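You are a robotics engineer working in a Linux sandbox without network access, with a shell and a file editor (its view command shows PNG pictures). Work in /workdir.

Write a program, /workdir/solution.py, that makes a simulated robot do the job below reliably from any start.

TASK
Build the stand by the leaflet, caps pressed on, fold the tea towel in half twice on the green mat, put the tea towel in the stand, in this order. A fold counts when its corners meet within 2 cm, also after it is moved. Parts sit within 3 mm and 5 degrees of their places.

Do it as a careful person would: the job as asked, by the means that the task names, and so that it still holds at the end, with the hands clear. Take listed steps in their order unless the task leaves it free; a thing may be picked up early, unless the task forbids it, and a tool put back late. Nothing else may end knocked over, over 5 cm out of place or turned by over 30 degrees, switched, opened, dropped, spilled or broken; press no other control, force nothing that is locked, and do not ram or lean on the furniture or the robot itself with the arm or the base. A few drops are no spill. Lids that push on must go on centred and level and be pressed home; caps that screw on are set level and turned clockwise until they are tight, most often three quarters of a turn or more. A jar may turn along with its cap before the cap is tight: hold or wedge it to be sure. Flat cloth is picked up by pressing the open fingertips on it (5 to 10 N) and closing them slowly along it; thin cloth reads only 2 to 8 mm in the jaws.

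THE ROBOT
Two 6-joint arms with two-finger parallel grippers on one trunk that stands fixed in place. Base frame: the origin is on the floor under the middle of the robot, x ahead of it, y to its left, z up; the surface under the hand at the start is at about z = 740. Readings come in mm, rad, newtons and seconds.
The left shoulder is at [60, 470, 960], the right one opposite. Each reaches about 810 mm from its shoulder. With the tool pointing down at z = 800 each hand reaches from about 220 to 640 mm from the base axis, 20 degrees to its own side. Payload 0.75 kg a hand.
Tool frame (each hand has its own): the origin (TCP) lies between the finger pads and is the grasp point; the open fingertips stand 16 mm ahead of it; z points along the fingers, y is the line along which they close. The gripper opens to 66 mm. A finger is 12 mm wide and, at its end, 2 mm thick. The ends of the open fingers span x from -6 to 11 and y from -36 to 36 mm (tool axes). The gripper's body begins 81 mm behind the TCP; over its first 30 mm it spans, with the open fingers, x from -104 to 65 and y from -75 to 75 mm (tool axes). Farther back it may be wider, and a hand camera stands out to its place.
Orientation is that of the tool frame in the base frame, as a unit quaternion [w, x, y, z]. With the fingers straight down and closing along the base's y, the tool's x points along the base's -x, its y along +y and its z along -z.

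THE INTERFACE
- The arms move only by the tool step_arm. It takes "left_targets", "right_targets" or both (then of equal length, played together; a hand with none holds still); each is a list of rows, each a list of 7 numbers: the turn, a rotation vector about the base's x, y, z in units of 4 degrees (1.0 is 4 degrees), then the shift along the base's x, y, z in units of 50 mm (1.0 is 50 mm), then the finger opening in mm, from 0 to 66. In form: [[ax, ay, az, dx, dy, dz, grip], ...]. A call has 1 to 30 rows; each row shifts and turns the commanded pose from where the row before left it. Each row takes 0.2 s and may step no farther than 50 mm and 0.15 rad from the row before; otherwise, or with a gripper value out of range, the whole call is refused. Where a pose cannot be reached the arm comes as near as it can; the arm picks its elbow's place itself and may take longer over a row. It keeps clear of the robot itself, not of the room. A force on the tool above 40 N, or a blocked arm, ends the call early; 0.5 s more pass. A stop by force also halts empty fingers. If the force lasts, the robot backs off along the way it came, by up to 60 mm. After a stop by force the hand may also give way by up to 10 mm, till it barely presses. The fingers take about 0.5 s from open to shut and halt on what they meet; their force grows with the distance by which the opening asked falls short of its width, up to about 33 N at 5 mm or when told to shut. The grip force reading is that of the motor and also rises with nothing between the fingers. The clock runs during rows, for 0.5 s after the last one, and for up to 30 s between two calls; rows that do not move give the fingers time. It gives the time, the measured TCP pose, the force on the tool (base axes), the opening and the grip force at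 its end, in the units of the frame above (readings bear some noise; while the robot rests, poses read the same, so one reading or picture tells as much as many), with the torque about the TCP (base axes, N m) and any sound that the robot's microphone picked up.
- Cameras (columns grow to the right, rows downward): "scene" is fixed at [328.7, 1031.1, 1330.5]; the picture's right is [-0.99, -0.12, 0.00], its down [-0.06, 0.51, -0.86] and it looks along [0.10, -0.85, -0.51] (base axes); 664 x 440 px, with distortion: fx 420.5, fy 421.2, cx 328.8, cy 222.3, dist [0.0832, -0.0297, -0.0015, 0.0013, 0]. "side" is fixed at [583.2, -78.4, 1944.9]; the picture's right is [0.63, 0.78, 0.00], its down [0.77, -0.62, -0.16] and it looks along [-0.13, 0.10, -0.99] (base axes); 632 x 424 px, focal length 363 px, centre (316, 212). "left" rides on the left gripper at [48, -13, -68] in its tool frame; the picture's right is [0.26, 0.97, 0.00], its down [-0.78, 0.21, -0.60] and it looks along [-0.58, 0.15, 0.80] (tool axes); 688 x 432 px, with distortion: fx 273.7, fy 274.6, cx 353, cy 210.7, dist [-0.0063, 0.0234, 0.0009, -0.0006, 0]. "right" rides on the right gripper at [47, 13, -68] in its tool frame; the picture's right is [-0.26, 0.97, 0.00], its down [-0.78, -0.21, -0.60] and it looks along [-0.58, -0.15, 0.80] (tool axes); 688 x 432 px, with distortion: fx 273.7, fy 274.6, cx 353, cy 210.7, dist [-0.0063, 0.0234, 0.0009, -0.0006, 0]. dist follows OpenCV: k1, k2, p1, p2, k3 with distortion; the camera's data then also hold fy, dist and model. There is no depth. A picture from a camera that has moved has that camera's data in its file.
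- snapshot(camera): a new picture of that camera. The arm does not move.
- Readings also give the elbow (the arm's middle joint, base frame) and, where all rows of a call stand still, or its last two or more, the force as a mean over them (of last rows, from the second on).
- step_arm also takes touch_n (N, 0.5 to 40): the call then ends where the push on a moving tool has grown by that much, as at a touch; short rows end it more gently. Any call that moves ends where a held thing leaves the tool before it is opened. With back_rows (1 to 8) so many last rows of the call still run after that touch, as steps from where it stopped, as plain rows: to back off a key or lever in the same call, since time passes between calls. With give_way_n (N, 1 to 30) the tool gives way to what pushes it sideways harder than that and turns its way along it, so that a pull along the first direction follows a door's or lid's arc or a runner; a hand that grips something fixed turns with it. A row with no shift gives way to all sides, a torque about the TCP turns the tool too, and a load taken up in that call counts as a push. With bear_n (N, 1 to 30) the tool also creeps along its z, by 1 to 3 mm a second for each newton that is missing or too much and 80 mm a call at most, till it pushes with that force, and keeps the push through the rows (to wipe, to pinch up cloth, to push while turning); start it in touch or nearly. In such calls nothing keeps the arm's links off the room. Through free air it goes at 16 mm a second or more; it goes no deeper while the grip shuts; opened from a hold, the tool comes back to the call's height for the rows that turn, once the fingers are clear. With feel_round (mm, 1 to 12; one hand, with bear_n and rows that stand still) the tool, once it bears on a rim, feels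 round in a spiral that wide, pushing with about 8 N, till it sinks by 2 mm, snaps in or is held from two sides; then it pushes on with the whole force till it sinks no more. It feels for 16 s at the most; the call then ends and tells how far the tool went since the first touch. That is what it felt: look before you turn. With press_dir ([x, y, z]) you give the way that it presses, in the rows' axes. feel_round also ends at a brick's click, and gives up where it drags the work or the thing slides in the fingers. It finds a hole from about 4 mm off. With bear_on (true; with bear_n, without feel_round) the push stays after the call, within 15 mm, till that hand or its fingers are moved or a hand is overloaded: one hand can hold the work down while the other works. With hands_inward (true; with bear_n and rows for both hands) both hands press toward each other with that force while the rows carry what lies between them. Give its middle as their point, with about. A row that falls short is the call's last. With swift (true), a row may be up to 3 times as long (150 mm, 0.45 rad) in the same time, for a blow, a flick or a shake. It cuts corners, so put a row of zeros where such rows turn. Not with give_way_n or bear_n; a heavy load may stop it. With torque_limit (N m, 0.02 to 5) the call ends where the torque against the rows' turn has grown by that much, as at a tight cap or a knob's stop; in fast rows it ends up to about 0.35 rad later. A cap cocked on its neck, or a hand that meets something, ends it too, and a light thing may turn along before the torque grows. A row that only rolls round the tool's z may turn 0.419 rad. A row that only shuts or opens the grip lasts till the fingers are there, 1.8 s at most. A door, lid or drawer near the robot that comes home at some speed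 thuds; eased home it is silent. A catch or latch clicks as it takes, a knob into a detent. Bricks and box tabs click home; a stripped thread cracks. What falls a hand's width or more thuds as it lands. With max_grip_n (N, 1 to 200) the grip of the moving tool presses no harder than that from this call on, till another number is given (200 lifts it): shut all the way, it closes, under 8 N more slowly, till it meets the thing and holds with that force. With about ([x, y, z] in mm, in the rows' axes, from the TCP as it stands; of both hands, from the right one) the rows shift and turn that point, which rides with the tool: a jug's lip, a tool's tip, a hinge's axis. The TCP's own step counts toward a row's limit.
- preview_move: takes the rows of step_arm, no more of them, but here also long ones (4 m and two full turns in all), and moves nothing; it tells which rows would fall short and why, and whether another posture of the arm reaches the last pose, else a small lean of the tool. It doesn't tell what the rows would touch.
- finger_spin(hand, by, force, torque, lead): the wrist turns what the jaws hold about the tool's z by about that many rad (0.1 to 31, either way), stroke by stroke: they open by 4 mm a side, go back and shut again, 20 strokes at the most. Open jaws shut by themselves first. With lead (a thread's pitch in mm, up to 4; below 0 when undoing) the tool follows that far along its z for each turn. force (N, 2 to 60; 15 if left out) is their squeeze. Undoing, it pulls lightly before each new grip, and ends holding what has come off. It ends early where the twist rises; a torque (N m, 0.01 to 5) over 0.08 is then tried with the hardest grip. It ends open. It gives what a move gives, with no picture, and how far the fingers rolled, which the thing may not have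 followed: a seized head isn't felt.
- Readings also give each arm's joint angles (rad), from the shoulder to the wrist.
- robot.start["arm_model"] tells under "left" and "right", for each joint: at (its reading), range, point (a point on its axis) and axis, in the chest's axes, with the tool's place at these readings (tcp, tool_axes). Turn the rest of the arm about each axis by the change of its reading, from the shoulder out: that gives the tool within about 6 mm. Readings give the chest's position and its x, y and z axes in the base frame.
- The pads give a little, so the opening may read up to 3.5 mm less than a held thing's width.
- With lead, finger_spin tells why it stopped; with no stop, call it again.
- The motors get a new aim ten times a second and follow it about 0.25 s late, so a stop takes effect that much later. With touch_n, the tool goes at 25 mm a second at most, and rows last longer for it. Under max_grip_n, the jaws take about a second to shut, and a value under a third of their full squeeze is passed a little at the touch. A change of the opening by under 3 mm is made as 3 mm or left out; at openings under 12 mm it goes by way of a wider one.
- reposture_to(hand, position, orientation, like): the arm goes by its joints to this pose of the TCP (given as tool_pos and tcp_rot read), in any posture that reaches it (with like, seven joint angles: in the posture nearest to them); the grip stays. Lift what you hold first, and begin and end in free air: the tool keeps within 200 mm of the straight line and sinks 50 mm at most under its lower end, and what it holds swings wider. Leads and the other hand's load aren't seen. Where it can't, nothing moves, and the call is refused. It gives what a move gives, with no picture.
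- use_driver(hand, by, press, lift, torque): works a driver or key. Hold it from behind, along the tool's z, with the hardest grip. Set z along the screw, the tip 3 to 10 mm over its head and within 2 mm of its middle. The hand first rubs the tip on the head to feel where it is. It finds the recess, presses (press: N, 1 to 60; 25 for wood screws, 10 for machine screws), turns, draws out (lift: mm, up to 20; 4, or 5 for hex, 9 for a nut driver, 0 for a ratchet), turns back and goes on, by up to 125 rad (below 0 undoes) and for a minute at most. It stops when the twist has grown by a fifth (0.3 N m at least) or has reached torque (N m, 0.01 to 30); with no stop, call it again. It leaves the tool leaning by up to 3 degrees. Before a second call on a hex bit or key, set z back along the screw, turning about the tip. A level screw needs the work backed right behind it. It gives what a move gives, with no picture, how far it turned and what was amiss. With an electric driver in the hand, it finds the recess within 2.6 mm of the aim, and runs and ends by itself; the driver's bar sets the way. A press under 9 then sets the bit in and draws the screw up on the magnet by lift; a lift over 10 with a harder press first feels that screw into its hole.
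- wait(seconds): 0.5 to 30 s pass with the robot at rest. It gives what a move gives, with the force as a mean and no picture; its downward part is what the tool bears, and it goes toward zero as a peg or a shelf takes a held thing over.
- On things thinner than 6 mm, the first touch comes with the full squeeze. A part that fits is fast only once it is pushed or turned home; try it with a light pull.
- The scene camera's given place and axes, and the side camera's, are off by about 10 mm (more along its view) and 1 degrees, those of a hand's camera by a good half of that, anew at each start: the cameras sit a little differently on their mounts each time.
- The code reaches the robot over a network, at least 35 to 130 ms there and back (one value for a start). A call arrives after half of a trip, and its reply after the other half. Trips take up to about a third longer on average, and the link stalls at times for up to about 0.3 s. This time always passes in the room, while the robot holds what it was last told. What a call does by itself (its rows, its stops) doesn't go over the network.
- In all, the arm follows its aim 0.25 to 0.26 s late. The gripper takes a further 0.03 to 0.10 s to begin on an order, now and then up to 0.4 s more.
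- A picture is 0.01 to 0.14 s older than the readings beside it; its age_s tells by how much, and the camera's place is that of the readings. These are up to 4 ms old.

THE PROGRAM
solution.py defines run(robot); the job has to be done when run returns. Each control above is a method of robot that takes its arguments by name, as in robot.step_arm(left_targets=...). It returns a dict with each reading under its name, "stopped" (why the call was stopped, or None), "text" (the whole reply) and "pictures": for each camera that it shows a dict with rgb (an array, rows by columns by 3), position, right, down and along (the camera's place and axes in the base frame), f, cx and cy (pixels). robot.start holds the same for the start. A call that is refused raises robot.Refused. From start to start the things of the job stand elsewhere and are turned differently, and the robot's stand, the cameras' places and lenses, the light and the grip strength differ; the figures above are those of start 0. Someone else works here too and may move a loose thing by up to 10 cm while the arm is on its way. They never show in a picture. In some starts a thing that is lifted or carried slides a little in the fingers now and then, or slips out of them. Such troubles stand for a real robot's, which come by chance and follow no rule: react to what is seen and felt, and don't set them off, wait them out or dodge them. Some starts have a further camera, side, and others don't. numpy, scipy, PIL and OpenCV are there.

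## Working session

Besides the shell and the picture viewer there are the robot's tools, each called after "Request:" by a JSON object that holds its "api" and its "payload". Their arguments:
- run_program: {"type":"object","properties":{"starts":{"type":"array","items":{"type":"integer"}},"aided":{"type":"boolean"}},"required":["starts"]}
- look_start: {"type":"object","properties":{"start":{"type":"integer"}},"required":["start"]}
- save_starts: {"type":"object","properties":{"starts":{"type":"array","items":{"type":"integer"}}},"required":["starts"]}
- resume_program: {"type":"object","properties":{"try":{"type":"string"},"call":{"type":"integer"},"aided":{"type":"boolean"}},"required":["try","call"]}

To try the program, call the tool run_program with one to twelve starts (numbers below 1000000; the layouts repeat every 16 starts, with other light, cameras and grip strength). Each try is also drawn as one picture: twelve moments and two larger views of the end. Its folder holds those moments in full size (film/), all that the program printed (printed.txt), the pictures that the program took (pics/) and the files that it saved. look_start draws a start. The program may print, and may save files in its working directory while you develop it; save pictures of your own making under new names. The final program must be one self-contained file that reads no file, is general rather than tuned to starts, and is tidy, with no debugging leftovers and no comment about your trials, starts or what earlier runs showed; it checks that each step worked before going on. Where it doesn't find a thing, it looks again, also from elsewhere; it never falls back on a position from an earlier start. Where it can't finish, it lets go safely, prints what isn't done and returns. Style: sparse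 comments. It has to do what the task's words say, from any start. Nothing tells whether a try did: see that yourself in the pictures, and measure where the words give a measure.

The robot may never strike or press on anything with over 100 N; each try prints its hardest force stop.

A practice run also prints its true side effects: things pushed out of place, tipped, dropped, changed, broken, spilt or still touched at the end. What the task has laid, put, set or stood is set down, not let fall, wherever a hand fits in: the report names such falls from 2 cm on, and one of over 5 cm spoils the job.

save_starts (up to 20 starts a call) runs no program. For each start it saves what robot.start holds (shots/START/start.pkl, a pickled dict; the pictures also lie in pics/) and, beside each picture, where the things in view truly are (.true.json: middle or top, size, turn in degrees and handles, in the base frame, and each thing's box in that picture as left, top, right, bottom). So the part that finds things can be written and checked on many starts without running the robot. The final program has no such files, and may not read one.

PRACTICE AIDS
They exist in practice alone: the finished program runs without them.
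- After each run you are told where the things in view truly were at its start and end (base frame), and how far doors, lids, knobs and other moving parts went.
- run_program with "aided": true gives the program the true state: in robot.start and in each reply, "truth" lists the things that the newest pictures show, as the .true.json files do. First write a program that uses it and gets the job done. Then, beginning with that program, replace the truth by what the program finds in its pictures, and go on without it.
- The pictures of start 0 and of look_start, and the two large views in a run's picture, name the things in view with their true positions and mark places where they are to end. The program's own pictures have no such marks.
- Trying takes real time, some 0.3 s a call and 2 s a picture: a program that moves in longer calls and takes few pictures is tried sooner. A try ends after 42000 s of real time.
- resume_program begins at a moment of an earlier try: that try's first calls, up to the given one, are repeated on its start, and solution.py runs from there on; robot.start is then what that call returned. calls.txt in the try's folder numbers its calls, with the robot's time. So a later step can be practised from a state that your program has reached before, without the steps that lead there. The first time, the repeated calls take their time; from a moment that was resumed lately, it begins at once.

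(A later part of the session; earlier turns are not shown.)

Request:
{"api": "resume_program", "payload": {"try": "088_start7", "call": 130, "aided": true}}

```text
start 7: the program ran to its end; ended at 256 s after 36 calls; force stops 0; side effects: tea towel is still touched; picture: runs/092_start7/film.png
truly, at the start (base frame, mm): stand middle [449.0, -460.0, 779.0], turned -70.0 degrees; long slat middle [282.0, 308.0, 754.0], turned -89.0 degrees; long slat middle [325.0, 309.0, 754.0], turned -89.0 degrees; long slat middle [368.0, 309.0, 754.0], turned -89.0 degrees; long slat middle [411.0, 310.0, 754.0], turned -89.0 degrees; short slat middle [453.0, 350.0, 754.0], turned -89.0 degrees; short slat middle [496.0, 351.0, 754.0], turned -89.0 degrees; short slat middle [539.0, 351.0, 754.0], turned -89.0 degrees; short slat middle [745.0, 324.0, 745.0], turned -96.0 degrees; price board middle [449.0, -460.0, 778.0], turned -70.0 degrees; dowel cap middle [508.0, 181.0, 758.0], turned -2.0 degrees; dowel cap middle [688.0, 157.0, 749.0], turned 123.0 degrees; tea towel middle [411.0, -118.0, 741.0], its own corners [[320.0, 117.0, 741.0], [229.0, -273.0, 741.0], [496.0, -346.0, 741.0], [588.0, 44.0, 741.0]], 100% lying open; green mat top [435.0, -120.0, 740.0], turned -90.0 degrees; stand top [449.0, -460.0, 752.0], turned -70.0 degrees; slat board middle [432.0, 310.0, 744.0], turned -89.0 degrees
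truly, at the end (base frame, mm): stand middle [449.0, -460.0, 779.0], turned -70.0 degrees; long slat middle [282.0, 308.0, 754.0], turned -89.0 degrees; long slat middle [325.0, 309.0, 754.0], turned -89.0 degrees; long slat middle [368.0, 309.0, 754.0], turned -89.0 degrees; long slat middle [411.0, 310.0, 754.0], turned -89.0 degrees; short slat middle [453.0, 350.0, 754.0], turned -89.0 degrees; short slat middle [496.0, 351.0, 754.0], turned -89.0 degrees; short slat middle [539.0, 351.0, 754.0], turned -89.0 degrees; short slat middle [745.0, 324.0, 745.0], turned -96.0 degrees; price board middle [449.0, -460.0, 778.0], turned -70.0 degrees; dowel cap middle [508.0, 181.0, 758.0], turned -2.0 degrees; dowel cap middle [688.0, 157.0, 749.0], turned 123.0 degrees; tea towel middle [372.0, -112.0, 746.0], its own corners [[439.0, -9.0, 741.0], [437.0, -30.0, 759.0], [429.0, -14.0, 749.0], [437.0, -20.0, 743.0]], 27% lying open; green mat top [435.0, -120.0, 740.0], turned -90.0 degrees; stand top [449.0, -460.0, 752.0], turned -70.0 degrees; slat board middle [432.0, 310.0, 744.0], turned -89.0 degrees
```

```bash
cd /workdir/dev && ./lg.sh "PEEK|SCOOP|FAR|END|Trouble" 091_start2 092_start7 | cut -c1-220; python3 t28.py low,opened,left,combed,patted 091_start2 092_start7
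```

```text
== 091_start2
END right [ 471.8  -249.23  741.  ] [ 334.89 -251.26  741.  ] 136.93 -89.15 0.87
PEEK 135 end [[473,157,741],[468,-244,741],[473,-244,742],[475,151,742]] gaps [2,-6,1] [5,0,1]
SCOOP [ 10.1   -5.1   -9.3   24.2   -0.09 -13.34   0.73]
PEEK 141 scooped [[474,149,741],[445,-241,745],[465,-225,754],[475,143,742]] gaps [1,-6,1] [20,16,9]
END left [328.9  -17.94 741.  ] [467.88  -4.05 741.  ] 139.67 -264.29 0.83
PEEK 146 end [[465,-5,741],[438,-220,843],[463,-207,856],[469,-16,743]] gaps [4,-11,2] [25,13,13]
FAR [239.29   1.41   0.  ] 4.86 3.6
PEEK 151 low [[467,-2,741],[438,-93,752],[467,-77,763],[470,-12,742]] gaps [3,-10,1] [29,16,11] second [29,91,-11] [3,65,-21] worst 96
PEEK 155 opened [[471,-7,741],[455,-70,779],[469,-26,758],[474,-17,743]] gaps [3,-10,2] [14,44,-21] second [16,63,-38] [5,9,-15] worst 75
PEEK 158 left [[471,-7,741],[457,-67,779],[469,-26,756],[474,-17,743]] gaps [3,-10,2] [12,41,-23] second [14,60,-38] [5,9,-13] worst 72
PEEK 166 combed [[490,40,741],[497,3,762],[490,22,754],[494,30,743]] gaps [4,-10,2] [-7,19,-8] second [-7,37,-21] [4,8,-11] worst 43
   STOP out of reach ['right hand out of reach, approached as far as the arm can: row 11 (row 11: the arm would meet the other arm; short by 7.0 mm and 0.0 rad)']
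    raise Trouble(f'a move was stopped: {stopped}')
<run_path>.Trouble: a move was stopped: out of reach
== 092_start7
END right [ 407.67 -271.12  741.  ] [ 276.48 -272.12  741.  ] 131.19 -89.56 0.8
PEEK 135 end [[425,132,741],[411,-267,741],[411,-268,743],[422,126,743]] gaps [-3,-6,2] [0,-1,2]
SCOOP [  8.5   -5.2   -8.6   23.6   -1.15 -11.82   0.81]
PEEK 143 scooped [[425,125,741],[390,-263,747],[405,-244,768],[422,117,743]] gaps [-3,-8,2] [15,19,21]
END left [278.41 -45.75 741.  ] [415.69 -38.89 741.  ] 137.45 -267.14 0.91
PEEK 148 end [[421,-39,741],[394,-233,854],[405,-206,873],[420,-50,743]] gaps [-1,-11,2] [11,27,19]
FAR [229.26  -6.73   0.  ] 2.42 4.4
PEEK 153 low [[421,-38,741],[402,-118,748],[411,-92,781],[420,-49,743]] gaps [-1,-11,2] [9,26,33] second [19,80,-7] [9,43,-38] worst 83
PEEK 157 opened [[422,-40,741],[408,-110,771],[415,-90,770],[420,-51,743]] gaps [-2,-11,2] [7,20,-1] second [14,70,-30] [5,39,-27] worst 77
PEEK 160 left [[422,-40,741],[418,-61,756],[412,-45,750],[420,-51,743]] gaps [-2,-11,2] [-6,16,-6] second [4,21,-15] [8,-6,-7] worst 26
   STOP out of reach ['right hand out of reach, approached as far as the arm can: row 12 (row 12: the arm would meet the other arm; short by 5.0 mm and 0.0 rad)']
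    raise Trouble(f'a move was stopped: {stopped}')
<run_path>.Trouble: a move was stopped: out of reach
```

View /workdir/view/a.png

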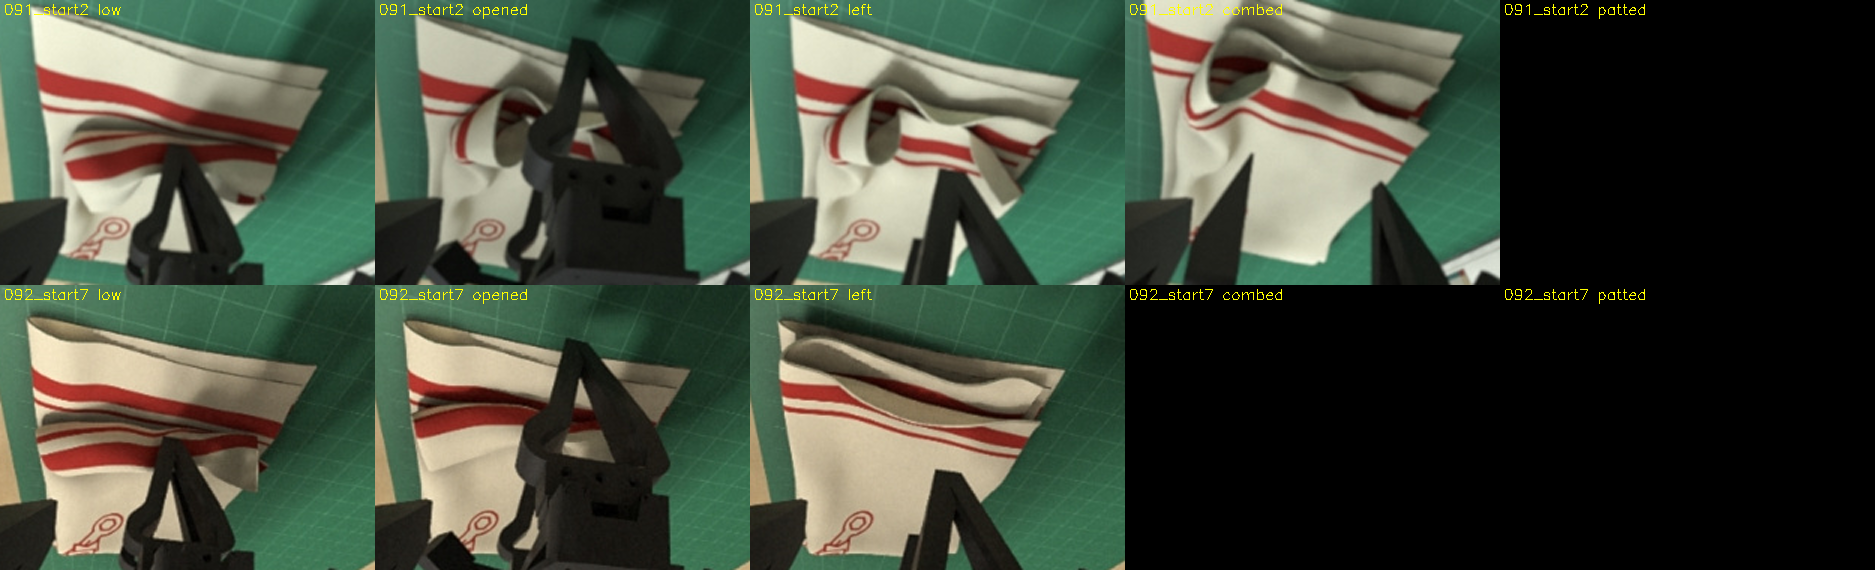

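```bash
cd /workdir && python3 - <<'E'
exec(open('dev/ed.py').read())
between('src/h_towel.py',"    def comb(self):","    def stow(self):",'''    def comb(self):
        (arm, other), far, side = self.arms[::self.side], self.open_end, self.side
        self.watcher = None  #dev
        self.rest(other)
        spot, heading = apply(far, [-178, 0, 0]), bearing(far[:, 0])
        pin = tip_pose(spot, heading, rad(25))
        self.move(arm, raised(pin, 70), raised(pin, 25))
        self.move(arm, raised(pin, 4), speed=30)
        self.move_together({arm: [raised(pin, 4)] * 3}, speed=0, push={arm: -P['pin'] * UP})
        self.watcher = arm.name; peek(self, 'pinned')  #dev

        def path(y, *stops):
            spots = [apply(far, [x, side * y, height]) for x, height in stops]
            pitch = max(rad(20), *(least_pitch(other, spot, heading + np.pi) for spot in spots))
            return [tip_pose(spot, heading + np.pi, pitch) for spot in spots]

        for y, height in P['lanes']:
            poses = path(y, (-20, 60), (-105, 60), (-105, height + 4), (-90, height), (-8, height), (-8, 55))
            self.move(other, *poses[:3])
            self.settle(other, within=2, tries=3)
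            self.move(other, *poses[3:5], speed=40)
            say('STROKE', tips(other) - apply(other.goal, TIP * UP), other.force, tips(arm) - apply(arm.goal, TIP * UP))  #dev
            self.move(other, poses[5])
            peek(self, 'combed')  #dev
        self.move(arm, raised(arm.pose, 15), raised(pin, 70), speed=60)
        self.rest(arm)
        watch(self, other, apply(far, [-25, side * 10, 15]), bearing(-far[:, 0]) - side * 0.2, 230, 45); peek(self, 'done')  #dev

''')
sub('src/h_towel.py',("roll2=8)","roll2=8, pin=8, lanes=((20, 10), (-20, 10), (20, 6), (-20, 6)))"))
E
cat dev/ed.py; grep -n "def comb" -A3 src/h_towel.py; grep -n "def stow" -B3 -A3 src/h_towel.py; python3 dev/build.py dev/devtools.py dev/e43.py
```

```text
def sub(fn, *pairs):
    s=open(fn).read()
    for a,b in pairs:
        assert s.count(a)==1, (fn, a, s.count(a))
        s=s.replace(a,b)
    open(fn,'w').write(s)
def between(fn, a, b, new):
    s=open(fn).read(); i=s.index(a); j=len(s) if b is None else s.index(b,i+1)
    open(fn,'w').write(s[:i]+new+s[j:])
213:    def comb(self):
214-        (arm, other), far, side = self.arms[::self.side], self.open_end, self.side
215-        self.watcher = None  #dev
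216-        self.rest(other)
238-        self.rest(arm)
239-        watch(self, other, apply(far, [-25, side * 10, 15]), bearing(-far[:, 0]) - side * 0.2, 230, 45); peek(self, 'done')  #dev
240-
241:    def stow(self):
242-        pass
```

Request:
{"api": "resume_program", "payload": {"try": "084_start2", "call": 130, "aided": true}}

```text
start 2: the program ran to its end; ended at 319 s after 73 calls; force stops 0; side effects: none; picture: runs/093_start2/film.png
truly, at the start (base frame, mm): stand middle [503.0, -452.0, 779.0], turned -92.0 degrees; long slat middle [317.0, 219.0, 754.0], turned 80.0 degrees; long slat middle [376.0, 346.0, 754.0], turned -91.0 degrees; long slat middle [419.0, 346.0, 754.0], turned -91.0 degrees; long slat middle [462.0, 345.0, 754.0], turned -91.0 degrees; short slat middle [505.0, 384.0, 754.0], turned -91.0 degrees; short slat middle [548.0, 384.0, 754.0], turned -91.0 degrees; short slat middle [628.0, 419.0, 754.0], turned -96.0 degrees; short slat middle [716.0, 313.0, 745.0], turned 92.0 degrees; price board middle [503.0, -452.0, 778.0], turned -92.0 degrees; dowel cap middle [547.0, 194.0, 758.0], turned 164.0 degrees; dowel cap middle [609.0, 207.0, 758.0], turned 115.0 degrees; tea towel middle [490.0, -91.0, 741.0], its own corners [[287.0, 60.0, 741.0], [418.0, -320.0, 741.0], [683.0, -240.0, 745.0], [553.0, 140.0, 741.0]], 100% lying open; green mat top [485.0, -70.0, 740.0], turned -90.0 degrees; stand top [503.0, -452.0, 752.0], turned -92.0 degrees; slat board middle [483.0, 345.0, 744.0], turned -91.0 degrees
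truly, at the end (base frame, mm): stand middle [503.0, -452.0, 779.0], turned -92.0 degrees; long slat middle [317.0, 219.0, 754.0], turned 80.0 degrees; long slat middle [376.0, 346.0, 754.0], turned -91.0 degrees; long slat middle [419.0, 346.0, 754.0], turned -91.0 degrees; long slat middle [462.0, 345.0, 754.0], turned -91.0 degrees; short slat middle [505.0, 384.0, 754.0], turned -91.0 degrees; short slat middle [548.0, 384.0, 754.0], turned -91.0 degrees; short slat middle [628.0, 419.0, 754.0], turned -96.0 degrees; short slat middle [716.0, 313.0, 745.0], turned 92.0 degrees; price board middle [503.0, -452.0, 778.0], turned -92.0 degrees; dowel cap middle [547.0, 194.0, 758.0], turned 164.0 degrees; dowel cap middle [609.0, 207.0, 758.0], turned 115.0 degrees; tea towel middle [408.0, -112.0, 744.0], its own corners [[470.0, -4.0, 741.0], [480.0, -38.0, 750.0], [467.0, -18.0, 746.0], [471.0, -12.0, 743.0]], 28% lying open; green mat top [485.0, -70.0, 740.0], turned -90.0 degrees; stand top [503.0, -452.0, 752.0], turned -92.0 degrees; slat board middle [483.0, 345.0, 744.0], turned -91.0 degrees
```

Request:
{"api": "resume_program", "payload": {"try": "088_start7", "call": 130, "aided": true}}

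```text
start 7: the program ran to its end; ended at 302 s after 66 calls; force stops 0; side effects: none; picture: runs/094_start7/film.png
truly, at the start (base frame, mm): stand middle [449.0, -460.0, 779.0], turned -70.0 degrees; long slat middle [282.0, 308.0, 754.0], turned -89.0 degrees; long slat middle [325.0, 309.0, 754.0], turned -89.0 degrees; long slat middle [368.0, 309.0, 754.0], turned -89.0 degrees; long slat middle [411.0, 310.0, 754.0], turned -89.0 degrees; short slat middle [453.0, 350.0, 754.0], turned -89.0 degrees; short slat middle [496.0, 351.0, 754.0], turned -89.0 degrees; short slat middle [539.0, 351.0, 754.0], turned -89.0 degrees; short slat middle [745.0, 324.0, 745.0], turned -96.0 degrees; price board middle [449.0, -460.0, 778.0], turned -70.0 degrees; dowel cap middle [508.0, 181.0, 758.0], turned -2.0 degrees; dowel cap middle [688.0, 157.0, 749.0], turned 123.0 degrees; tea towel middle [411.0, -118.0, 741.0], its own corners [[320.0, 117.0, 741.0], [229.0, -273.0, 741.0], [496.0, -346.0, 741.0], [588.0, 44.0, 741.0]], 100% lying open; green mat top [435.0, -120.0, 740.0], turned -90.0 degrees; stand top [449.0, -460.0, 752.0], turned -70.0 degrees; slat board middle [432.0, 310.0, 744.0], turned -89.0 degrees
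truly, at the end (base frame, mm): stand middle [449.0, -460.0, 779.0], turned -70.0 degrees; long slat middle [282.0, 308.0, 754.0], turned -89.0 degrees; long slat middle [325.0, 309.0, 754.0], turned -89.0 degrees; long slat middle [368.0, 309.0, 754.0], turned -89.0 degrees; long slat middle [411.0, 310.0, 754.0], turned -89.0 degrees; short slat middle [453.0, 350.0, 754.0], turned -89.0 degrees; short slat middle [496.0, 351.0, 754.0], turned -89.0 degrees; short slat middle [539.0, 351.0, 754.0], turned -89.0 degrees; short slat middle [745.0, 324.0, 745.0], turned -96.0 degrees; price board middle [449.0, -460.0, 778.0], turned -70.0 degrees; dowel cap middle [508.0, 181.0, 758.0], turned -2.0 degrees; dowel cap middle [688.0, 157.0, 749.0], turned 123.0 degrees; tea towel middle [372.0, -143.0, 744.0], its own corners [[441.0, -40.0, 741.0], [436.0, -59.0, 752.0], [438.0, -55.0, 745.0], [438.0, -48.0, 743.0]], 27% lying open; green mat top [435.0, -120.0, 740.0], turned -90.0 degrees; stand top [449.0, -460.0, 752.0], turned -70.0 degrees; slat board middle [432.0, 310.0, 744.0], turned -89.0 degrees
```

```bash
cd /workdir/dev && ./lg.sh "PEEK .* (left|pinned|combed|done)|STROKE|Trouble" 093_start2 094_start7 | sed 's/gaps.*second//' | cut -c1-200; cat t28.py; python3 t28.py left,pinned,combed,done 093_start2 094_start7
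```

```text
== 093_start2
PEEK 158 left [[470,-4,741],[447,-77,775],[466,-21,758],[472,-12,743]]  [23,73,-34] [6,9,-15] worst 84
PEEK 164 pinned [[470,-4,741],[449,-74,776],[466,-20,758],[472,-12,743]]  [21,70,-35] [6,8,-15] worst 81
STROKE [-0.61  0.23 -1.73] [ 3.9 -5.  -3.7] [-0.41 -1.87 -0.23]
PEEK 172 combed [[470,-4,741],[476,-37,751],[467,-19,752],[472,-12,743]]  [-6,33,-10] [5,7,-9] worst 35
STROKE [-0.69 -0.44 -1.07] [ 3.9 -4.3 -2.8] [-0.23 -2.36 -0.51]
PEEK 180 combed [[470,-4,741],[477,-38,750],[467,-18,750],[472,-12,743]]  [-7,34,-9] [5,6,-7] worst 36
STROKE [ 0.07 -0.45 -0.75] [ 4.5 -4.5 -3.2] [-0.24 -2.36 -0.41]
PEEK 188 combed [[470,-4,741],[480,-37,750],[467,-17,746],[471,-11,743]]  [-10,33,-9] [4,6,-3] worst 36
STROKE [ 0.58 -0.19 -0.8 ] [ 3.5 -5.  -4.3] [-0.04 -2.6  -0.44]
PEEK 196 combed [[470,-4,741],[480,-38,750],[467,-18,746],[471,-12,743]]  [-10,34,-9] [4,6,-3] worst 37
PEEK 203 done [[470,-4,741],[480,-38,750],[467,-18,746],[471,-12,743]]  [-10,34,-9] [4,6,-3] worst 37
== 094_start7
PEEK 158 left [[442,-40,741],[428,-69,762],[437,-55,744],[439,-48,743]]  [14,29,-21] [2,7,-1] worst 38
PEEK 164 pinned [[442,-40,741],[428,-69,762],[437,-55,745],[439,-48,743]]  [14,29,-21] [2,7,-2] worst 38
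STROKE [-0.39  0.72 -1.56] [ 4.  -4.1 -4.2] [-1.16 -0.77  0.27]
PEEK 170 combed [[442,-40,741],[431,-63,754],[437,-55,745],[439,-48,743]]  [11,23,-13] [2,7,-2] worst 29
STROKE [-0.12  1.47 -2.49] [ 2.6 -3.7 -3. ] [-1.16 -0.77  0.27]
PEEK 176 combed [[442,-40,741],[433,-62,753],[438,-55,745],[439,-48,743]]  [9,22,-12] [1,7,-2] worst 27
STROKE [ 0.57  1.58 -1.62] [ 3.9 -5.  -2.5] [-1.16 -0.77  0.27]
PEEK 182 combed [[442,-40,741],[435,-59,751],[438,-55,745],[439,-47,743]]  [7,19,-10] [1,8,-2] worst 23
STROKE [-0.4   1.44 -0.4 ] [ 3.  -5.1 -2.3] [-1.16 -0.77  0.27]
PEEK 189 combed [[441,-40,741],[436,-59,752],[438,-55,745],[438,-48,743]]  [5,19,-11] [0,7,-2] worst 23
PEEK 196 done [[441,-40,741],[436,-59,752],[438,-55,745],[438,-48,743]]  [5,19,-11] [0,7,-2] worst 23
from lib import *
tags=sys.argv[1].split(','); ims=[];lab=[]
for r in sys.argv[2:]:
    E=records(r,'peek')
    for t in tags:
        Q=[e for e in E if e[1]==t and e[2]!='scene']
        if Q: ims.append(cv2.resize(Q[-1][3][0:190,230:480],None,fx=1.5,fy=1.5,interpolation=cv2.INTER_CUBIC))
        else: ims.append(np.zeros((10,10,3),np.uint8))
        lab.append(r+' '+t)
grid(ims,cols=len(tags),labels=lab)
```

View /workdir/view/a.png

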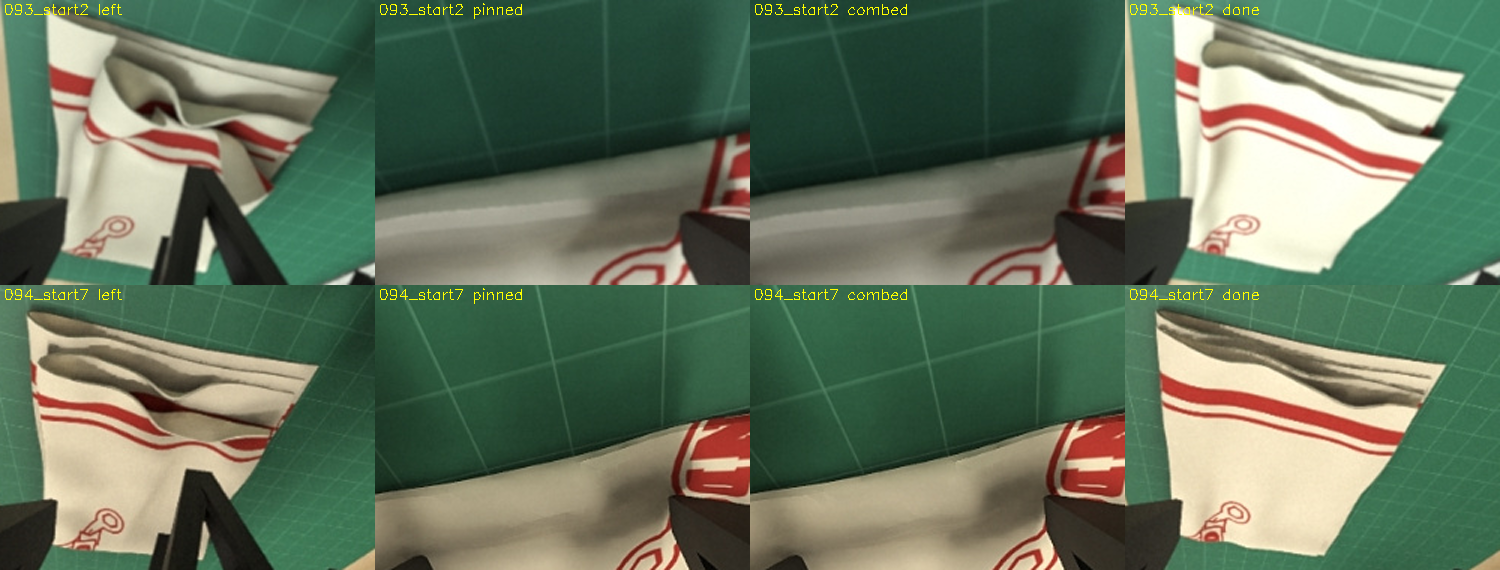

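```bash
cd /workdir && cat dev/e41.py && python3 - <<'E'
exec(open('dev/ed.py').read())
between('src/h_towel.py',"        self.move(arm, *path((-180, 60, 0)","        peek(self, 'left')  #dev",'''        pulled = max(205, apply(inverse(near), [400, side * P['where'], CLOTH])[0] if P['where'] else 0)
        carry = P['roll1']
        self.move(arm, *path((-180, 60, 0), (-246, P['lift'], 0), (-205, P['lift'], carry), (-148, 140, carry), (-90 - P['lift'] + 110, 115, carry)), speed=80)
        far = near @ frame([345 - P['lift'], 0, 0])
        far, half = self.measure_end(other, far)
        say('FAR', apply(inverse(near), far[:3, 3]), float(deg(bearing(far[:, 0]) - bearing(near[:, 0]))), arm.opening)  #dev
        watch(self, other, apply(far, [-25, side * 10, 15]), bearing(-far[:, 0]) - side * 0.2, 230 + 3 * P['roll2'], 45)  #dev
        roll, low = P['roll2'], P['low']
        self.move(arm, *path((-60, 80, carry), (-25, 45, (carry + roll) / 2 if carry < 0 else roll), (-6, 24, roll), (0, 14, roll)), speed=60)
        self.settle(arm, within=2, tries=3)
        peek(self, 'low')  #dev
        self.move(arm, *path((0, low, roll)), speed=30)
        along = -P['stay'] * OPEN / 2
        self.move_together({arm: path((along * np.cos(rad(roll)), low - along * np.sin(rad(roll)), roll))}, speed=20, grips={arm: OPEN})
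        self.jaws(arm, OPEN, 2)
        peek(self, 'opened')  #dev
        self.move(arm, shifted(arm.pose, -15 * arm.pose[:3, 2]), leaned(arm, raised(arm.goal, 70)), speed=60)
''')
sub('src/h_towel.py',("        pulled = max(205, apply(inverse(near), [400, side * P['where'], CLOTH])[0] if P['where'] else 0)\n",""),
 ("scoop2=58, hem2=52,","scoop2=64, hem2=39, roll1=0, lift=110, low=9, stay=0,"),
 ("edge = edge @ frame([-3, 2, 0])","edge = edge @ frame([-3, 3 - 7 * np.sign(self.strip[1, 3]), 0])"))
E
cat > dev/e44.py <<'E'
VARIANTS = {1: {}, 2: dict(roll2=33, lift=170, low=4, stay=1, hem2=44), 3: dict(scoop2=36, hem2=22, roll1=-25, low=5, stay=-0.5)}
def run(robot):
    try:
        P.update(VARIANTS.get(start_number() // 16, {}))
        job = Job(robot)
        job.prepare(); job.survey_stand()
        job.fold_lengthwise(); checkpoint(job, 'fold1')
        job.fold_across(); checkpoint(job, 'fold2')
    except Exception:
        say(traceback.format_exc())
E
python3 dev/build.py dev/devtools.py dev/e44.py
```

```text
VARIANTS = {}
def run(robot):
    try:
        P.update(VARIANTS.get(start_number(), {}))
        job = Job(robot)
        job.prepare(); job.survey_stand()
        job.fold_lengthwise(); checkpoint(job, 'fold1')
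        job.fold_across(); checkpoint(job, 'fold2')
        job.look(job.left, apply(job.open_end, [-60, 0, 0]), -0.5, 260, 13, 12, 'folded')
    except Exception:
        say(traceback.format_exc())
```

Request:
{"api": "run_program", "payload": {"starts": [18,25,29,34,41,45,50,57,61], "aided": true}}

```text
start 18: the program ran to its end; ended at 314 s after 200 calls; force stops 0; side effects: none; picture: runs/095_start18/film.png
truly, at the start (base frame, mm): stand middle [503.0, -452.0, 779.0], turned -92.0 degrees; long slat middle [317.0, 219.0, 754.0], turned 80.0 degrees; long slat middle [376.0, 346.0, 754.0], turned -91.0 degrees; long slat middle [419.0, 346.0, 754.0], turned -91.0 degrees; long slat middle [462.0, 345.0, 754.0], turned -91.0 degrees; short slat middle [505.0, 384.0, 754.0], turned -91.0 degrees; short slat middle [548.0, 384.0, 754.0], turned -91.0 degrees; short slat middle [628.0, 419.0, 754.0], turned -96.0 degrees; short slat middle [716.0, 313.0, 745.0], turned 92.0 degrees; price board middle [503.0, -452.0, 778.0], turned -92.0 degrees; dowel cap middle [547.0, 194.0, 758.0], turned 164.0 degrees; dowel cap middle [609.0, 207.0, 758.0], turned 115.0 degrees; tea towel middle [490.0, -91.0, 741.0], its own corners [[287.0, 60.0, 741.0], [418.0, -320.0, 741.0], [683.0, -240.0, 745.0], [553.0, 140.0, 741.0]], 100% lying open; green mat top [485.0, -70.0, 740.0], turned -90.0 degrees; stand top [503.0, -452.0, 752.0], turned -92.0 degrees; slat board middle [483.0, 345.0, 744.0], turned -91.0 degrees
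truly, at the end (base frame, mm): stand middle [503.0, -452.0, 779.0], turned -92.0 degrees; long slat middle [317.0, 219.0, 754.0], turned 80.0 degrees; long slat middle [376.0, 346.0, 754.0], turned -91.0 degrees; long slat middle [419.0, 346.0, 754.0], turned -91.0 degrees; long slat middle [462.0, 345.0, 754.0], turned -91.0 degrees; short slat middle [505.0, 384.0, 754.0], turned -91.0 degrees; short slat middle [548.0, 384.0, 754.0], turned -91.0 degrees; short slat middle [628.0, 419.0, 754.0], turned -96.0 degrees; short slat middle [716.0, 313.0, 745.0], turned 92.0 degrees; price board middle [503.0, -452.0, 778.0], turned -92.0 degrees; dowel cap middle [547.0, 194.0, 758.0], turned 164.0 degrees; dowel cap middle [609.0, 207.0, 758.0], turned 115.0 degrees; tea towel middle [412.0, -98.0, 744.0], its own corners [[480.0, -8.0, 741.0], [474.0, -8.0, 749.0], [476.0, 6.0, 742.0], [477.0, -14.0, 743.0]], 29% lying open; green mat top [485.0, -70.0, 740.0], turned -90.0 degrees; stand top [503.0, -452.0, 752.0], turned -92.0 degrees; slat board middle [483.0, 345.0, 744.0], turned -91.0 degrees

start 25: the program ran to its end; ended at 310 s after 202 calls; force stops 1, the hardest at 45 N; side effects: none; picture: runs/095_start25/film.png
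truly, at the start (base frame, mm): stand middle [501.0, -383.0, 779.0], turned -77.0 degrees; long slat middle [338.0, 394.0, 754.0], turned -93.0 degrees; long slat middle [381.0, 392.0, 754.0], turned -93.0 degrees; long slat middle [423.0, 390.0, 754.0], turned -93.0 degrees; long slat middle [466.0, 388.0, 754.0], turned -93.0 degrees; short slat middle [511.0, 426.0, 754.0], turned -93.0 degrees; short slat middle [754.0, 363.0, 745.0], turned 103.0 degrees; short slat middle [596.0, 421.0, 754.0], turned -93.0 degrees; short slat middle [639.0, 419.0, 754.0], turned -93.0 degrees; price board middle [501.0, -383.0, 778.0], turned -77.0 degrees; dowel cap middle [548.0, 357.0, 758.0], turned 177.0 degrees; dowel cap middle [642.0, 241.0, 758.0], turned -170.0 degrees; tea towel middle [525.0, -4.0, 741.0], its own corners [[364.0, 190.0, 741.0], [401.0, -208.0, 741.0], [677.0, -194.0, 741.0], [640.0, 206.0, 741.0]], 100% lying open; green mat top [485.0, -20.0, 740.0], turned -90.0 degrees; stand top [501.0, -383.0, 752.0], turned -77.0 degrees; slat board middle [488.0, 387.0, 744.0], turned -93.0 degrees
truly, at the end (base frame, mm): stand middle [501.0, -383.0, 779.0], turned -77.0 degrees; long slat middle [338.0, 394.0, 754.0], turned -93.0 degrees; long slat middle [381.0, 392.0, 754.0], turned -93.0 degrees; long slat middle [423.0, 390.0, 754.0], turned -93.0 degrees; long slat middle [466.0, 388.0, 754.0], turned -93.0 degrees; short slat middle [511.0, 426.0, 754.0], turned -93.0 degrees; short slat middle [754.0, 363.0, 745.0], turned 103.0 degrees; short slat middle [596.0, 421.0, 754.0], turned -93.0 degrees; short slat middle [639.0, 419.0, 754.0], turned -93.0 degrees; price board middle [501.0, -383.0, 778.0], turned -77.0 degrees; dowel cap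 middle [548.0, 357.0, 758.0], turned 177.0 degrees; dowel cap middle [642.0, 241.0, 758.0], turned -170.0 degrees; tea towel middle [418.0, -55.0, 744.0], its own corners [[484.0, 31.0, 741.0], [481.0, 42.0, 753.0], [485.0, 46.0, 744.0], [474.0, 31.0, 743.0]], 27% lying open; green mat top [485.0, -20.0, 740.0], turned -90.0 degrees; stand top [501.0, -383.0, 752.0], turned -77.0 degrees; slat board middle [488.0, 387.0, 744.0], turned -93.0 degrees

start 29: the program ran to its end; ended at 313 s after 207 calls; force stops 2, the hardest at 40 N; side effects: none; picture: runs/095_start29/film.png
truly, at the start (base frame, mm): stand middle [410.0, -343.0, 779.0], turned -89.0 degrees; long slat middle [281.0, 477.0, 754.0], turned -93.0 degrees; long slat middle [324.0, 475.0, 754.0], turned -93.0 degrees; long slat middle [367.0, 472.0, 754.0], turned -93.0 degrees; long slat middle [409.0, 470.0, 754.0], turned -93.0 degrees; short slat middle [746.0, 437.0, 745.0], turned 68.0 degrees; short slat middle [497.0, 506.0, 754.0], turned -93.0 degrees; short slat middle [539.0, 504.0, 754.0], turned -93.0 degrees; short slat middle [582.0, 502.0, 754.0], turned -93.0 degrees; price board middle [410.0, -343.0, 778.0], turned -89.0 degrees; dowel cap middle [452.0, 323.0, 758.0], turned -36.0 degrees; dowel cap middle [568.0, 324.0, 758.0], turned 119.0 degrees; tea towel middle [412.0, -16.0, 741.0], its own corners [[233.0, 162.0, 741.0], [308.0, -231.0, 742.0], [582.0, -190.0, 741.0], [507.0, 205.0, 741.0]], 100% lying open; green mat top [435.0, 30.0, 740.0], turned -90.0 degrees; stand top [410.0, -343.0, 752.0], turned -89.0 degrees
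truly, at the end (base frame, mm): stand middle [410.0, -343.0, 779.0], turned -89.0 degrees; long slat middle [281.0, 477.0, 754.0], turned -93.0 degrees; long slat middle [324.0, 475.0, 754.0], turned -93.0 degrees; long slat middle [367.0, 472.0, 754.0], turned -93.0 degrees; long slat middle [409.0, 470.0, 754.0], turned -93.0 degrees; short slat middle [746.0, 437.0, 745.0], turned 68.0 degrees; short slat middle [497.0, 506.0, 754.0], turned -93.0 degrees; short slat middle [539.0, 504.0, 754.0], turned -93.0 degrees; short slat middle [582.0, 502.0, 754.0], turned -93.0 degrees; price board middle [410.0, -343.0, 778.0], turned -89.0 degrees; dowel cap middle [452.0, 323.0, 758.0], turned -36.0 degrees; dowel cap middle [568.0, 324.0, 758.0], turned 119.0 degrees; tea towel middle [353.0, 69.0, 745.0], its own corners [[428.0, -24.0, 743.0], [417.0, -18.0, 741.0], [421.0, -16.0, 742.0], [403.0, -41.0, 746.0]], 28% lying open; green mat top [435.0, 30.0, 740.0], turned -90.0 degrees; stand top [410.0, -343.0, 752.0], turned -89.0 degrees; slat board middle [431.0, 469.0, 744.0], turned -93.0 degrees

start 34: the program ran to its end; ended at 261 s after 170 calls; force stops 0; side effects: tea towel is still touched; picture: runs/095_start34/film.png
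truly, at the start (base frame, mm): stand middle [503.0, -452.0, 779.0], turned -92.0 degrees; long slat middle [317.0, 219.0, 754.0], turned 80.0 degrees; long slat middle [376.0, 346.0, 754.0], turned -91.0 degrees; long slat middle [419.0, 346.0, 754.0], turned -91.0 degrees; long slat middle [462.0, 345.0, 754.0], turned -91.0 degrees; short slat middle [505.0, 384.0, 754.0], turned -91.0 degrees; short slat middle [548.0, 384.0, 754.0], turned -91.0 degrees; short slat middle [628.0, 419.0, 754.0], turned -96.0 degrees; short slat middle [716.0, 313.0, 745.0], turned 92.0 degrees; price board middle [503.0, -452.0, 778.0], turned -92.0 degrees; dowel cap middle [547.0, 194.0, 758.0], turned 164.0 degrees; dowel cap middle [609.0, 207.0, 758.0], turned 115.0 degrees; tea towel middle [490.0, -91.0, 741.0], its own corners [[287.0, 60.0, 741.0], [418.0, -320.0, 741.0], [683.0, -240.0, 745.0], [553.0, 140.0, 741.0]], 100% lying open; green mat top [485.0, -70.0, 740.0], turned -90.0 degrees; stand top [503.0, -452.0, 752.0], turned -92.0 degrees; slat board middle [483.0, 345.0, 744.0], turned -91.0 degrees
truly, at the end (base frame, mm): stand middle [503.0, -452.0, 779.0], turned -92.0 degrees; long slat middle [317.0, 219.0, 754.0], turned 80.0 degrees; long slat middle [376.0, 346.0, 754.0], turned -91.0 degrees; long slat middle [419.0, 346.0, 754.0], turned -91.0 degrees; long slat middle [462.0, 345.0, 754.0], turned -91.0 degrees; short slat middle [505.0, 384.0, 754.0], turned -91.0 degrees; short slat middle [548.0, 384.0, 754.0], turned -91.0 degrees; short slat middle [628.0, 419.0, 754.0], turned -96.0 degrees; short slat middle [716.0, 313.0, 745.0], turned 92.0 degrees; price board middle [503.0, -452.0, 778.0], turned -92.0 degrees; dowel cap middle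 [547.0, 194.0, 758.0], turned 164.0 degrees; dowel cap middle [609.0, 207.0, 758.0], turned 115.0 degrees; tea towel middle [390.0, -179.0, 747.0], its own corners [[457.0, -80.0, 741.0], [448.0, -157.0, 756.0], [460.0, -144.0, 756.0], [454.0, -93.0, 743.0]], 26% lying open; green mat top [485.0, -70.0, 740.0], turned -90.0 degrees; stand top [503.0, -452.0, 752.0], turned -92.0 degrees; slat board middle [483.0, 345.0, 744.0], turned -91.0 degrees

start 41: the program ran to its end; ended at 313 s after 199 calls; force stops 0; side effects: none; picture: runs/095_start41/film.png
truly, at the start (base frame, mm): stand middle [501.0, -383.0, 779.0], turned -77.0 degrees; long slat middle [338.0, 394.0, 754.0], turned -93.0 degrees; long slat middle [381.0, 392.0, 754.0], turned -93.0 degrees; long slat middle [423.0, 390.0, 754.0], turned -93.0 degrees; long slat middle [466.0, 388.0, 754.0], turned -93.0 degrees; short slat middle [511.0, 426.0, 754.0], turned -93.0 degrees; short slat middle [754.0, 363.0, 745.0], turned 103.0 degrees; short slat middle [596.0, 421.0, 754.0], turned -93.0 degrees; short slat middle [639.0, 419.0, 754.0], turned -93.0 degrees; price board middle [501.0, -383.0, 778.0], turned -77.0 degrees; dowel cap middle [548.0, 357.0, 758.0], turned 177.0 degrees; dowel cap middle [642.0, 241.0, 758.0], turned -170.0 degrees; tea towel middle [525.0, -4.0, 741.0], its own corners [[364.0, 190.0, 741.0], [401.0, -208.0, 741.0], [677.0, -194.0, 741.0], [640.0, 206.0, 741.0]], 100% lying open; green mat top [485.0, -20.0, 740.0], turned -90.0 degrees; stand top [501.0, -383.0, 752.0], turned -77.0 degrees; slat board middle [488.0, 387.0, 744.0], turned -93.0 degrees
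truly, at the end (base frame, mm): stand middle [501.0, -383.0, 779.0], turned -77.0 degrees; long slat middle [338.0, 394.0, 754.0], turned -93.0 degrees; long slat middle [381.0, 392.0, 754.0], turned -93.0 degrees; long slat middle [423.0, 390.0, 754.0], turned -93.0 degrees; long slat middle [466.0, 388.0, 754.0], turned -93.0 degrees; short slat middle [511.0, 426.0, 754.0], turned -93.0 degrees; short slat middle [754.0, 363.0, 745.0], turned 103.0 degrees; short slat middle [596.0, 421.0, 754.0], turned -93.0 degrees; short slat middle [639.0, 419.0, 754.0], turned -93.0 degrees; price board middle [501.0, -383.0, 778.0], turned -77.0 degrees; dowel cap middle [548.0, 357.0, 758.0], turned 177.0 degrees; dowel cap middle [642.0, 241.0, 758.0], turned -170.0 degrees; tea towel middle [413.0, -124.0, 744.0], its own corners [[482.0, -39.0, 741.0], [479.0, -31.0, 755.0], [481.0, -26.0, 744.0], [474.0, -39.0, 743.0]], 28% lying open; green mat top [485.0, -20.0, 740.0], turned -90.0 degrees; stand top [501.0, -383.0, 752.0], turned -77.0 degrees; slat board middle [488.0, 387.0, 744.0], turned -93.0 degrees

start 45: the program ran to its end; ended at 304 s after 198 calls; force stops 0; side effects: none; picture: runs/095_start45/film.png
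truly, at the start (base frame, mm): stand middle [410.0, -343.0, 779.0], turned -89.0 degrees; long slat middle [281.0, 477.0, 754.0], turned -93.0 degrees; long slat middle [324.0, 475.0, 754.0], turned -93.0 degrees; long slat middle [367.0, 472.0, 754.0], turned -93.0 degrees; long slat middle [409.0, 470.0, 754.0], turned -93.0 degrees; short slat middle [746.0, 437.0, 745.0], turned 68.0 degrees; short slat middle [497.0, 506.0, 754.0], turned -93.0 degrees; short slat middle [539.0, 504.0, 754.0], turned -93.0 degrees; short slat middle [582.0, 502.0, 754.0], turned -93.0 degrees; price board middle [410.0, -343.0, 778.0], turned -89.0 degrees; dowel cap middle [452.0, 323.0, 758.0], turned -36.0 degrees; dowel cap middle [568.0, 324.0, 758.0], turned 119.0 degrees; tea towel middle [412.0, -16.0, 741.0], its own corners [[233.0, 162.0, 741.0], [308.0, -231.0, 742.0], [582.0, -190.0, 741.0], [507.0, 205.0, 741.0]], 100% lying open; green mat top [435.0, 30.0, 740.0], turned -90.0 degrees; stand top [410.0, -343.0, 752.0], turned -89.0 degrees
truly, at the end (base frame, mm): stand middle [410.0, -343.0, 779.0], turned -89.0 degrees; long slat middle [281.0, 477.0, 754.0], turned -93.0 degrees; long slat middle [324.0, 475.0, 754.0], turned -93.0 degrees; long slat middle [367.0, 472.0, 754.0], turned -93.0 degrees; long slat middle [409.0, 470.0, 754.0], turned -93.0 degrees; short slat middle [746.0, 437.0, 745.0], turned 68.0 degrees; short slat middle [497.0, 506.0, 754.0], turned -93.0 degrees; short slat middle [539.0, 504.0, 754.0], turned -93.0 degrees; short slat middle [582.0, 502.0, 754.0], turned -93.0 degrees; price board middle [410.0, -343.0, 778.0], turned -89.0 degrees; dowel cap middle [452.0, 323.0, 758.0], turned -36.0 degrees; dowel cap middle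 [568.0, 324.0, 758.0], turned 119.0 degrees; tea towel middle [340.0, 150.0, 744.0], its own corners [[411.0, 53.0, 745.0], [409.0, 72.0, 741.0], [410.0, 72.0, 743.0], [393.0, 36.0, 741.0]], 28% lying open; green mat top [435.0, 30.0, 740.0], turned -90.0 degrees; stand top [410.0, -343.0, 752.0], turned -89.0 degrees; slat board middle [431.0, 469.0, 744.0], turned -93.0 degrees

start 50: the program ran to its end; ended at 212 s after 137 calls; force stops 0; side effects: none; picture: runs/095_start50/film.png
truly, at the start (base frame, mm): stand middle [503.0, -452.0, 779.0], turned -92.0 degrees; long slat middle [317.0, 219.0, 754.0], turned 80.0 degrees; long slat middle [376.0, 346.0, 754.0], turned -91.0 degrees; long slat middle [419.0, 346.0, 754.0], turned -91.0 degrees; long slat middle [461.0, 345.0, 754.0], turned -91.0 degrees; short slat middle [505.0, 384.0, 754.0], turned -91.0 degrees; short slat middle [548.0, 384.0, 754.0], turned -91.0 degrees; short slat middle [628.0, 419.0, 754.0], turned -96.0 degrees; short slat middle [716.0, 313.0, 745.0], turned 92.0 degrees; price board middle [503.0, -452.0, 778.0], turned -92.0 degrees; dowel cap middle [547.0, 194.0, 758.0], turned 164.0 degrees; dowel cap middle [609.0, 207.0, 758.0], turned 115.0 degrees; tea towel middle [490.0, -91.0, 741.0], its own corners [[287.0, 60.0, 741.0], [418.0, -320.0, 741.0], [683.0, -239.0, 745.0], [553.0, 140.0, 741.0]], 100% lying open; green mat top [485.0, -70.0, 740.0], turned -90.0 degrees; stand top [503.0, -452.0, 752.0], turned -92.0 degrees; stand leaflet middle [774.0, -77.0, 873.0], turned -95.0 degrees
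truly, at the end (base frame, mm): stand middle [503.0, -452.0, 779.0], turned -92.0 degrees; long slat middle [317.0, 219.0, 754.0], turned 80.0 degrees; long slat middle [376.0, 346.0, 754.0], turned -91.0 degrees; long slat middle [419.0, 346.0, 754.0], turned -91.0 degrees; long slat middle [461.0, 345.0, 754.0], turned -91.0 degrees; short slat middle [505.0, 384.0, 754.0], turned -91.0 degrees; short slat middle [548.0, 384.0, 754.0], turned -91.0 degrees; short slat middle [628.0, 419.0, 754.0], turned -96.0 degrees; short slat middle [716.0, 313.0, 745.0], turned 92.0 degrees; price board middle [503.0, -452.0, 778.0], turned -92.0 degrees; dowel cap middle [547.0, 194.0, 758.0], turned 164.0 degrees; dowel cap middle [609.0, 207.0, 758.0], turned 115.0 degrees; tea towel middle [395.0, 206.0, 757.0], its own corners [[430.0, 240.0, 750.0], [430.0, -7.0, 741.0], [467.0, 57.0, 741.0], [371.0, 424.0, 761.0]], 49% lying open; green mat top [485.0, -70.0, 740.0], turned -90.0 degrees; stand top [503.0, -452.0, 752.0], turned -92.0 degrees; slat board middle [483.0, 345.0, 744.0], turned -91.0 degrees

start 57: the program ran to its end; ended at 231 s after 144 calls; force stops 0; side effects: tea towel is still touched; picture: runs/095_start57/film.png
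truly, at the start (base frame, mm): stand middle [501.0, -383.0, 779.0], turned -77.0 degrees; long slat middle [338.0, 394.0, 754.0], turned -93.0 degrees; long slat middle [381.0, 392.0, 754.0], turned -93.0 degrees; long slat middle [423.0, 390.0, 754.0], turned -93.0 degrees; long slat middle [466.0, 388.0, 754.0], turned -93.0 degrees; short slat middle [511.0, 426.0, 754.0], turned -93.0 degrees; short slat middle [754.0, 363.0, 745.0], turned 103.0 degrees; short slat middle [596.0, 421.0, 754.0], turned -93.0 degrees; short slat middle [639.0, 419.0, 754.0], turned -93.0 degrees; price board middle [501.0, -383.0, 778.0], turned -77.0 degrees; dowel cap middle [548.0, 357.0, 758.0], turned 177.0 degrees; dowel cap middle [642.0, 241.0, 758.0], turned -170.0 degrees; tea towel middle [525.0, -4.0, 741.0], its own corners [[364.0, 190.0, 741.0], [401.0, -208.0, 741.0], [677.0, -194.0, 741.0], [640.0, 206.0, 741.0]], 100% lying open; green mat top [485.0, -20.0, 740.0], turned -90.0 degrees; stand top [501.0, -383.0, 752.0], turned -77.0 degrees; slat board middle [488.0, 387.0, 744.0], turned -93.0 degrees
truly, at the end (base frame, mm): stand middle [501.0, -383.0, 779.0], turned -77.0 degrees; long slat middle [338.0, 394.0, 754.0], turned -93.0 degrees; long slat middle [381.0, 392.0, 754.0], turned -93.0 degrees; long slat middle [423.0, 390.0, 754.0], turned -93.0 degrees; long slat middle [466.0, 388.0, 754.0], turned -93.0 degrees; short slat middle [511.0, 426.0, 754.0], turned -93.0 degrees; short slat middle [754.0, 363.0, 745.0], turned 103.0 degrees; short slat middle [596.0, 421.0, 754.0], turned -93.0 degrees; short slat middle [639.0, 419.0, 754.0], turned -93.0 degrees; price board middle [501.0, -383.0, 778.0], turned -77.0 degrees; dowel cap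 middle [548.0, 357.0, 758.0], turned 177.0 degrees; dowel cap middle [642.0, 241.0, 758.0], turned -170.0 degrees; tea towel middle [415.0, -70.0, 765.0], its own corners [[485.0, 88.0, 741.0], [454.0, -97.0, 869.0], [422.0, -64.0, 854.0], [478.0, 86.0, 743.0]], 35% lying open; green mat top [485.0, -20.0, 740.0], turned -90.0 degrees; stand top [501.0, -383.0, 752.0], turned -77.0 degrees; slat board middle [488.0, 387.0, 744.0], turned -93.0 degrees

start 61: the program ran to its end; ended at 226 s after 142 calls; force stops 0; side effects: tea towel is still touched; picture: runs/095_start61/film.png
truly, at the start (base frame, mm): stand middle [410.0, -343.0, 779.0], turned -89.0 degrees; long slat middle [281.0, 477.0, 754.0], turned -93.0 degrees; long slat middle [324.0, 475.0, 754.0], turned -93.0 degrees; long slat middle [367.0, 472.0, 754.0], turned -93.0 degrees; long slat middle [409.0, 470.0, 754.0], turned -93.0 degrees; short slat middle [746.0, 437.0, 745.0], turned 68.0 degrees; short slat middle [497.0, 506.0, 754.0], turned -93.0 degrees; short slat middle [539.0, 504.0, 754.0], turned -93.0 degrees; short slat middle [582.0, 502.0, 754.0], turned -93.0 degrees; price board middle [410.0, -343.0, 778.0], turned -89.0 degrees; dowel cap middle [452.0, 323.0, 758.0], turned -36.0 degrees; dowel cap middle [568.0, 324.0, 758.0], turned 119.0 degrees; tea towel middle [412.0, -16.0, 741.0], its own corners [[233.0, 162.0, 741.0], [308.0, -231.0, 742.0], [582.0, -190.0, 741.0], [507.0, 205.0, 741.0]], 100% lying open; green mat top [435.0, 30.0, 740.0], turned -90.0 degrees; stand top [410.0, -343.0, 752.0], turned -89.0 degrees; slat board middle [431.0, 469.0, 744.0], turned -93.0 degrees
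truly, at the end (base frame, mm): stand middle [410.0, -343.0, 779.0], turned -89.0 degrees; long slat middle [281.0, 477.0, 754.0], turned -93.0 degrees; long slat middle [324.0, 475.0, 754.0], turned -93.0 degrees; long slat middle [367.0, 472.0, 754.0], turned -93.0 degrees; long slat middle [409.0, 470.0, 754.0], turned -93.0 degrees; short slat middle [746.0, 437.0, 745.0], turned 68.0 degrees; short slat middle [497.0, 506.0, 754.0], turned -93.0 degrees; short slat middle [539.0, 504.0, 754.0], turned -93.0 degrees; short slat middle [582.0, 502.0, 754.0], turned -93.0 degrees; price board middle [410.0, -343.0, 778.0], turned -89.0 degrees; dowel cap middle [452.0, 323.0, 758.0], turned -36.0 degrees; dowel cap middle [568.0, 324.0, 758.0], turned 119.0 degrees; tea towel middle [349.0, 95.0, 766.0], its own corners [[409.0, 175.0, 857.0], [417.0, -54.0, 741.0], [421.0, -51.0, 742.0], [418.0, 142.0, 861.0]], 33% lying open; green mat top [435.0, 30.0, 740.0], turned -90.0 degrees; stand top [410.0, -343.0, 752.0], turned -89.0 degrees; slat board middle [431.0, 469.0, 744.0], turned -93.0 degrees
```

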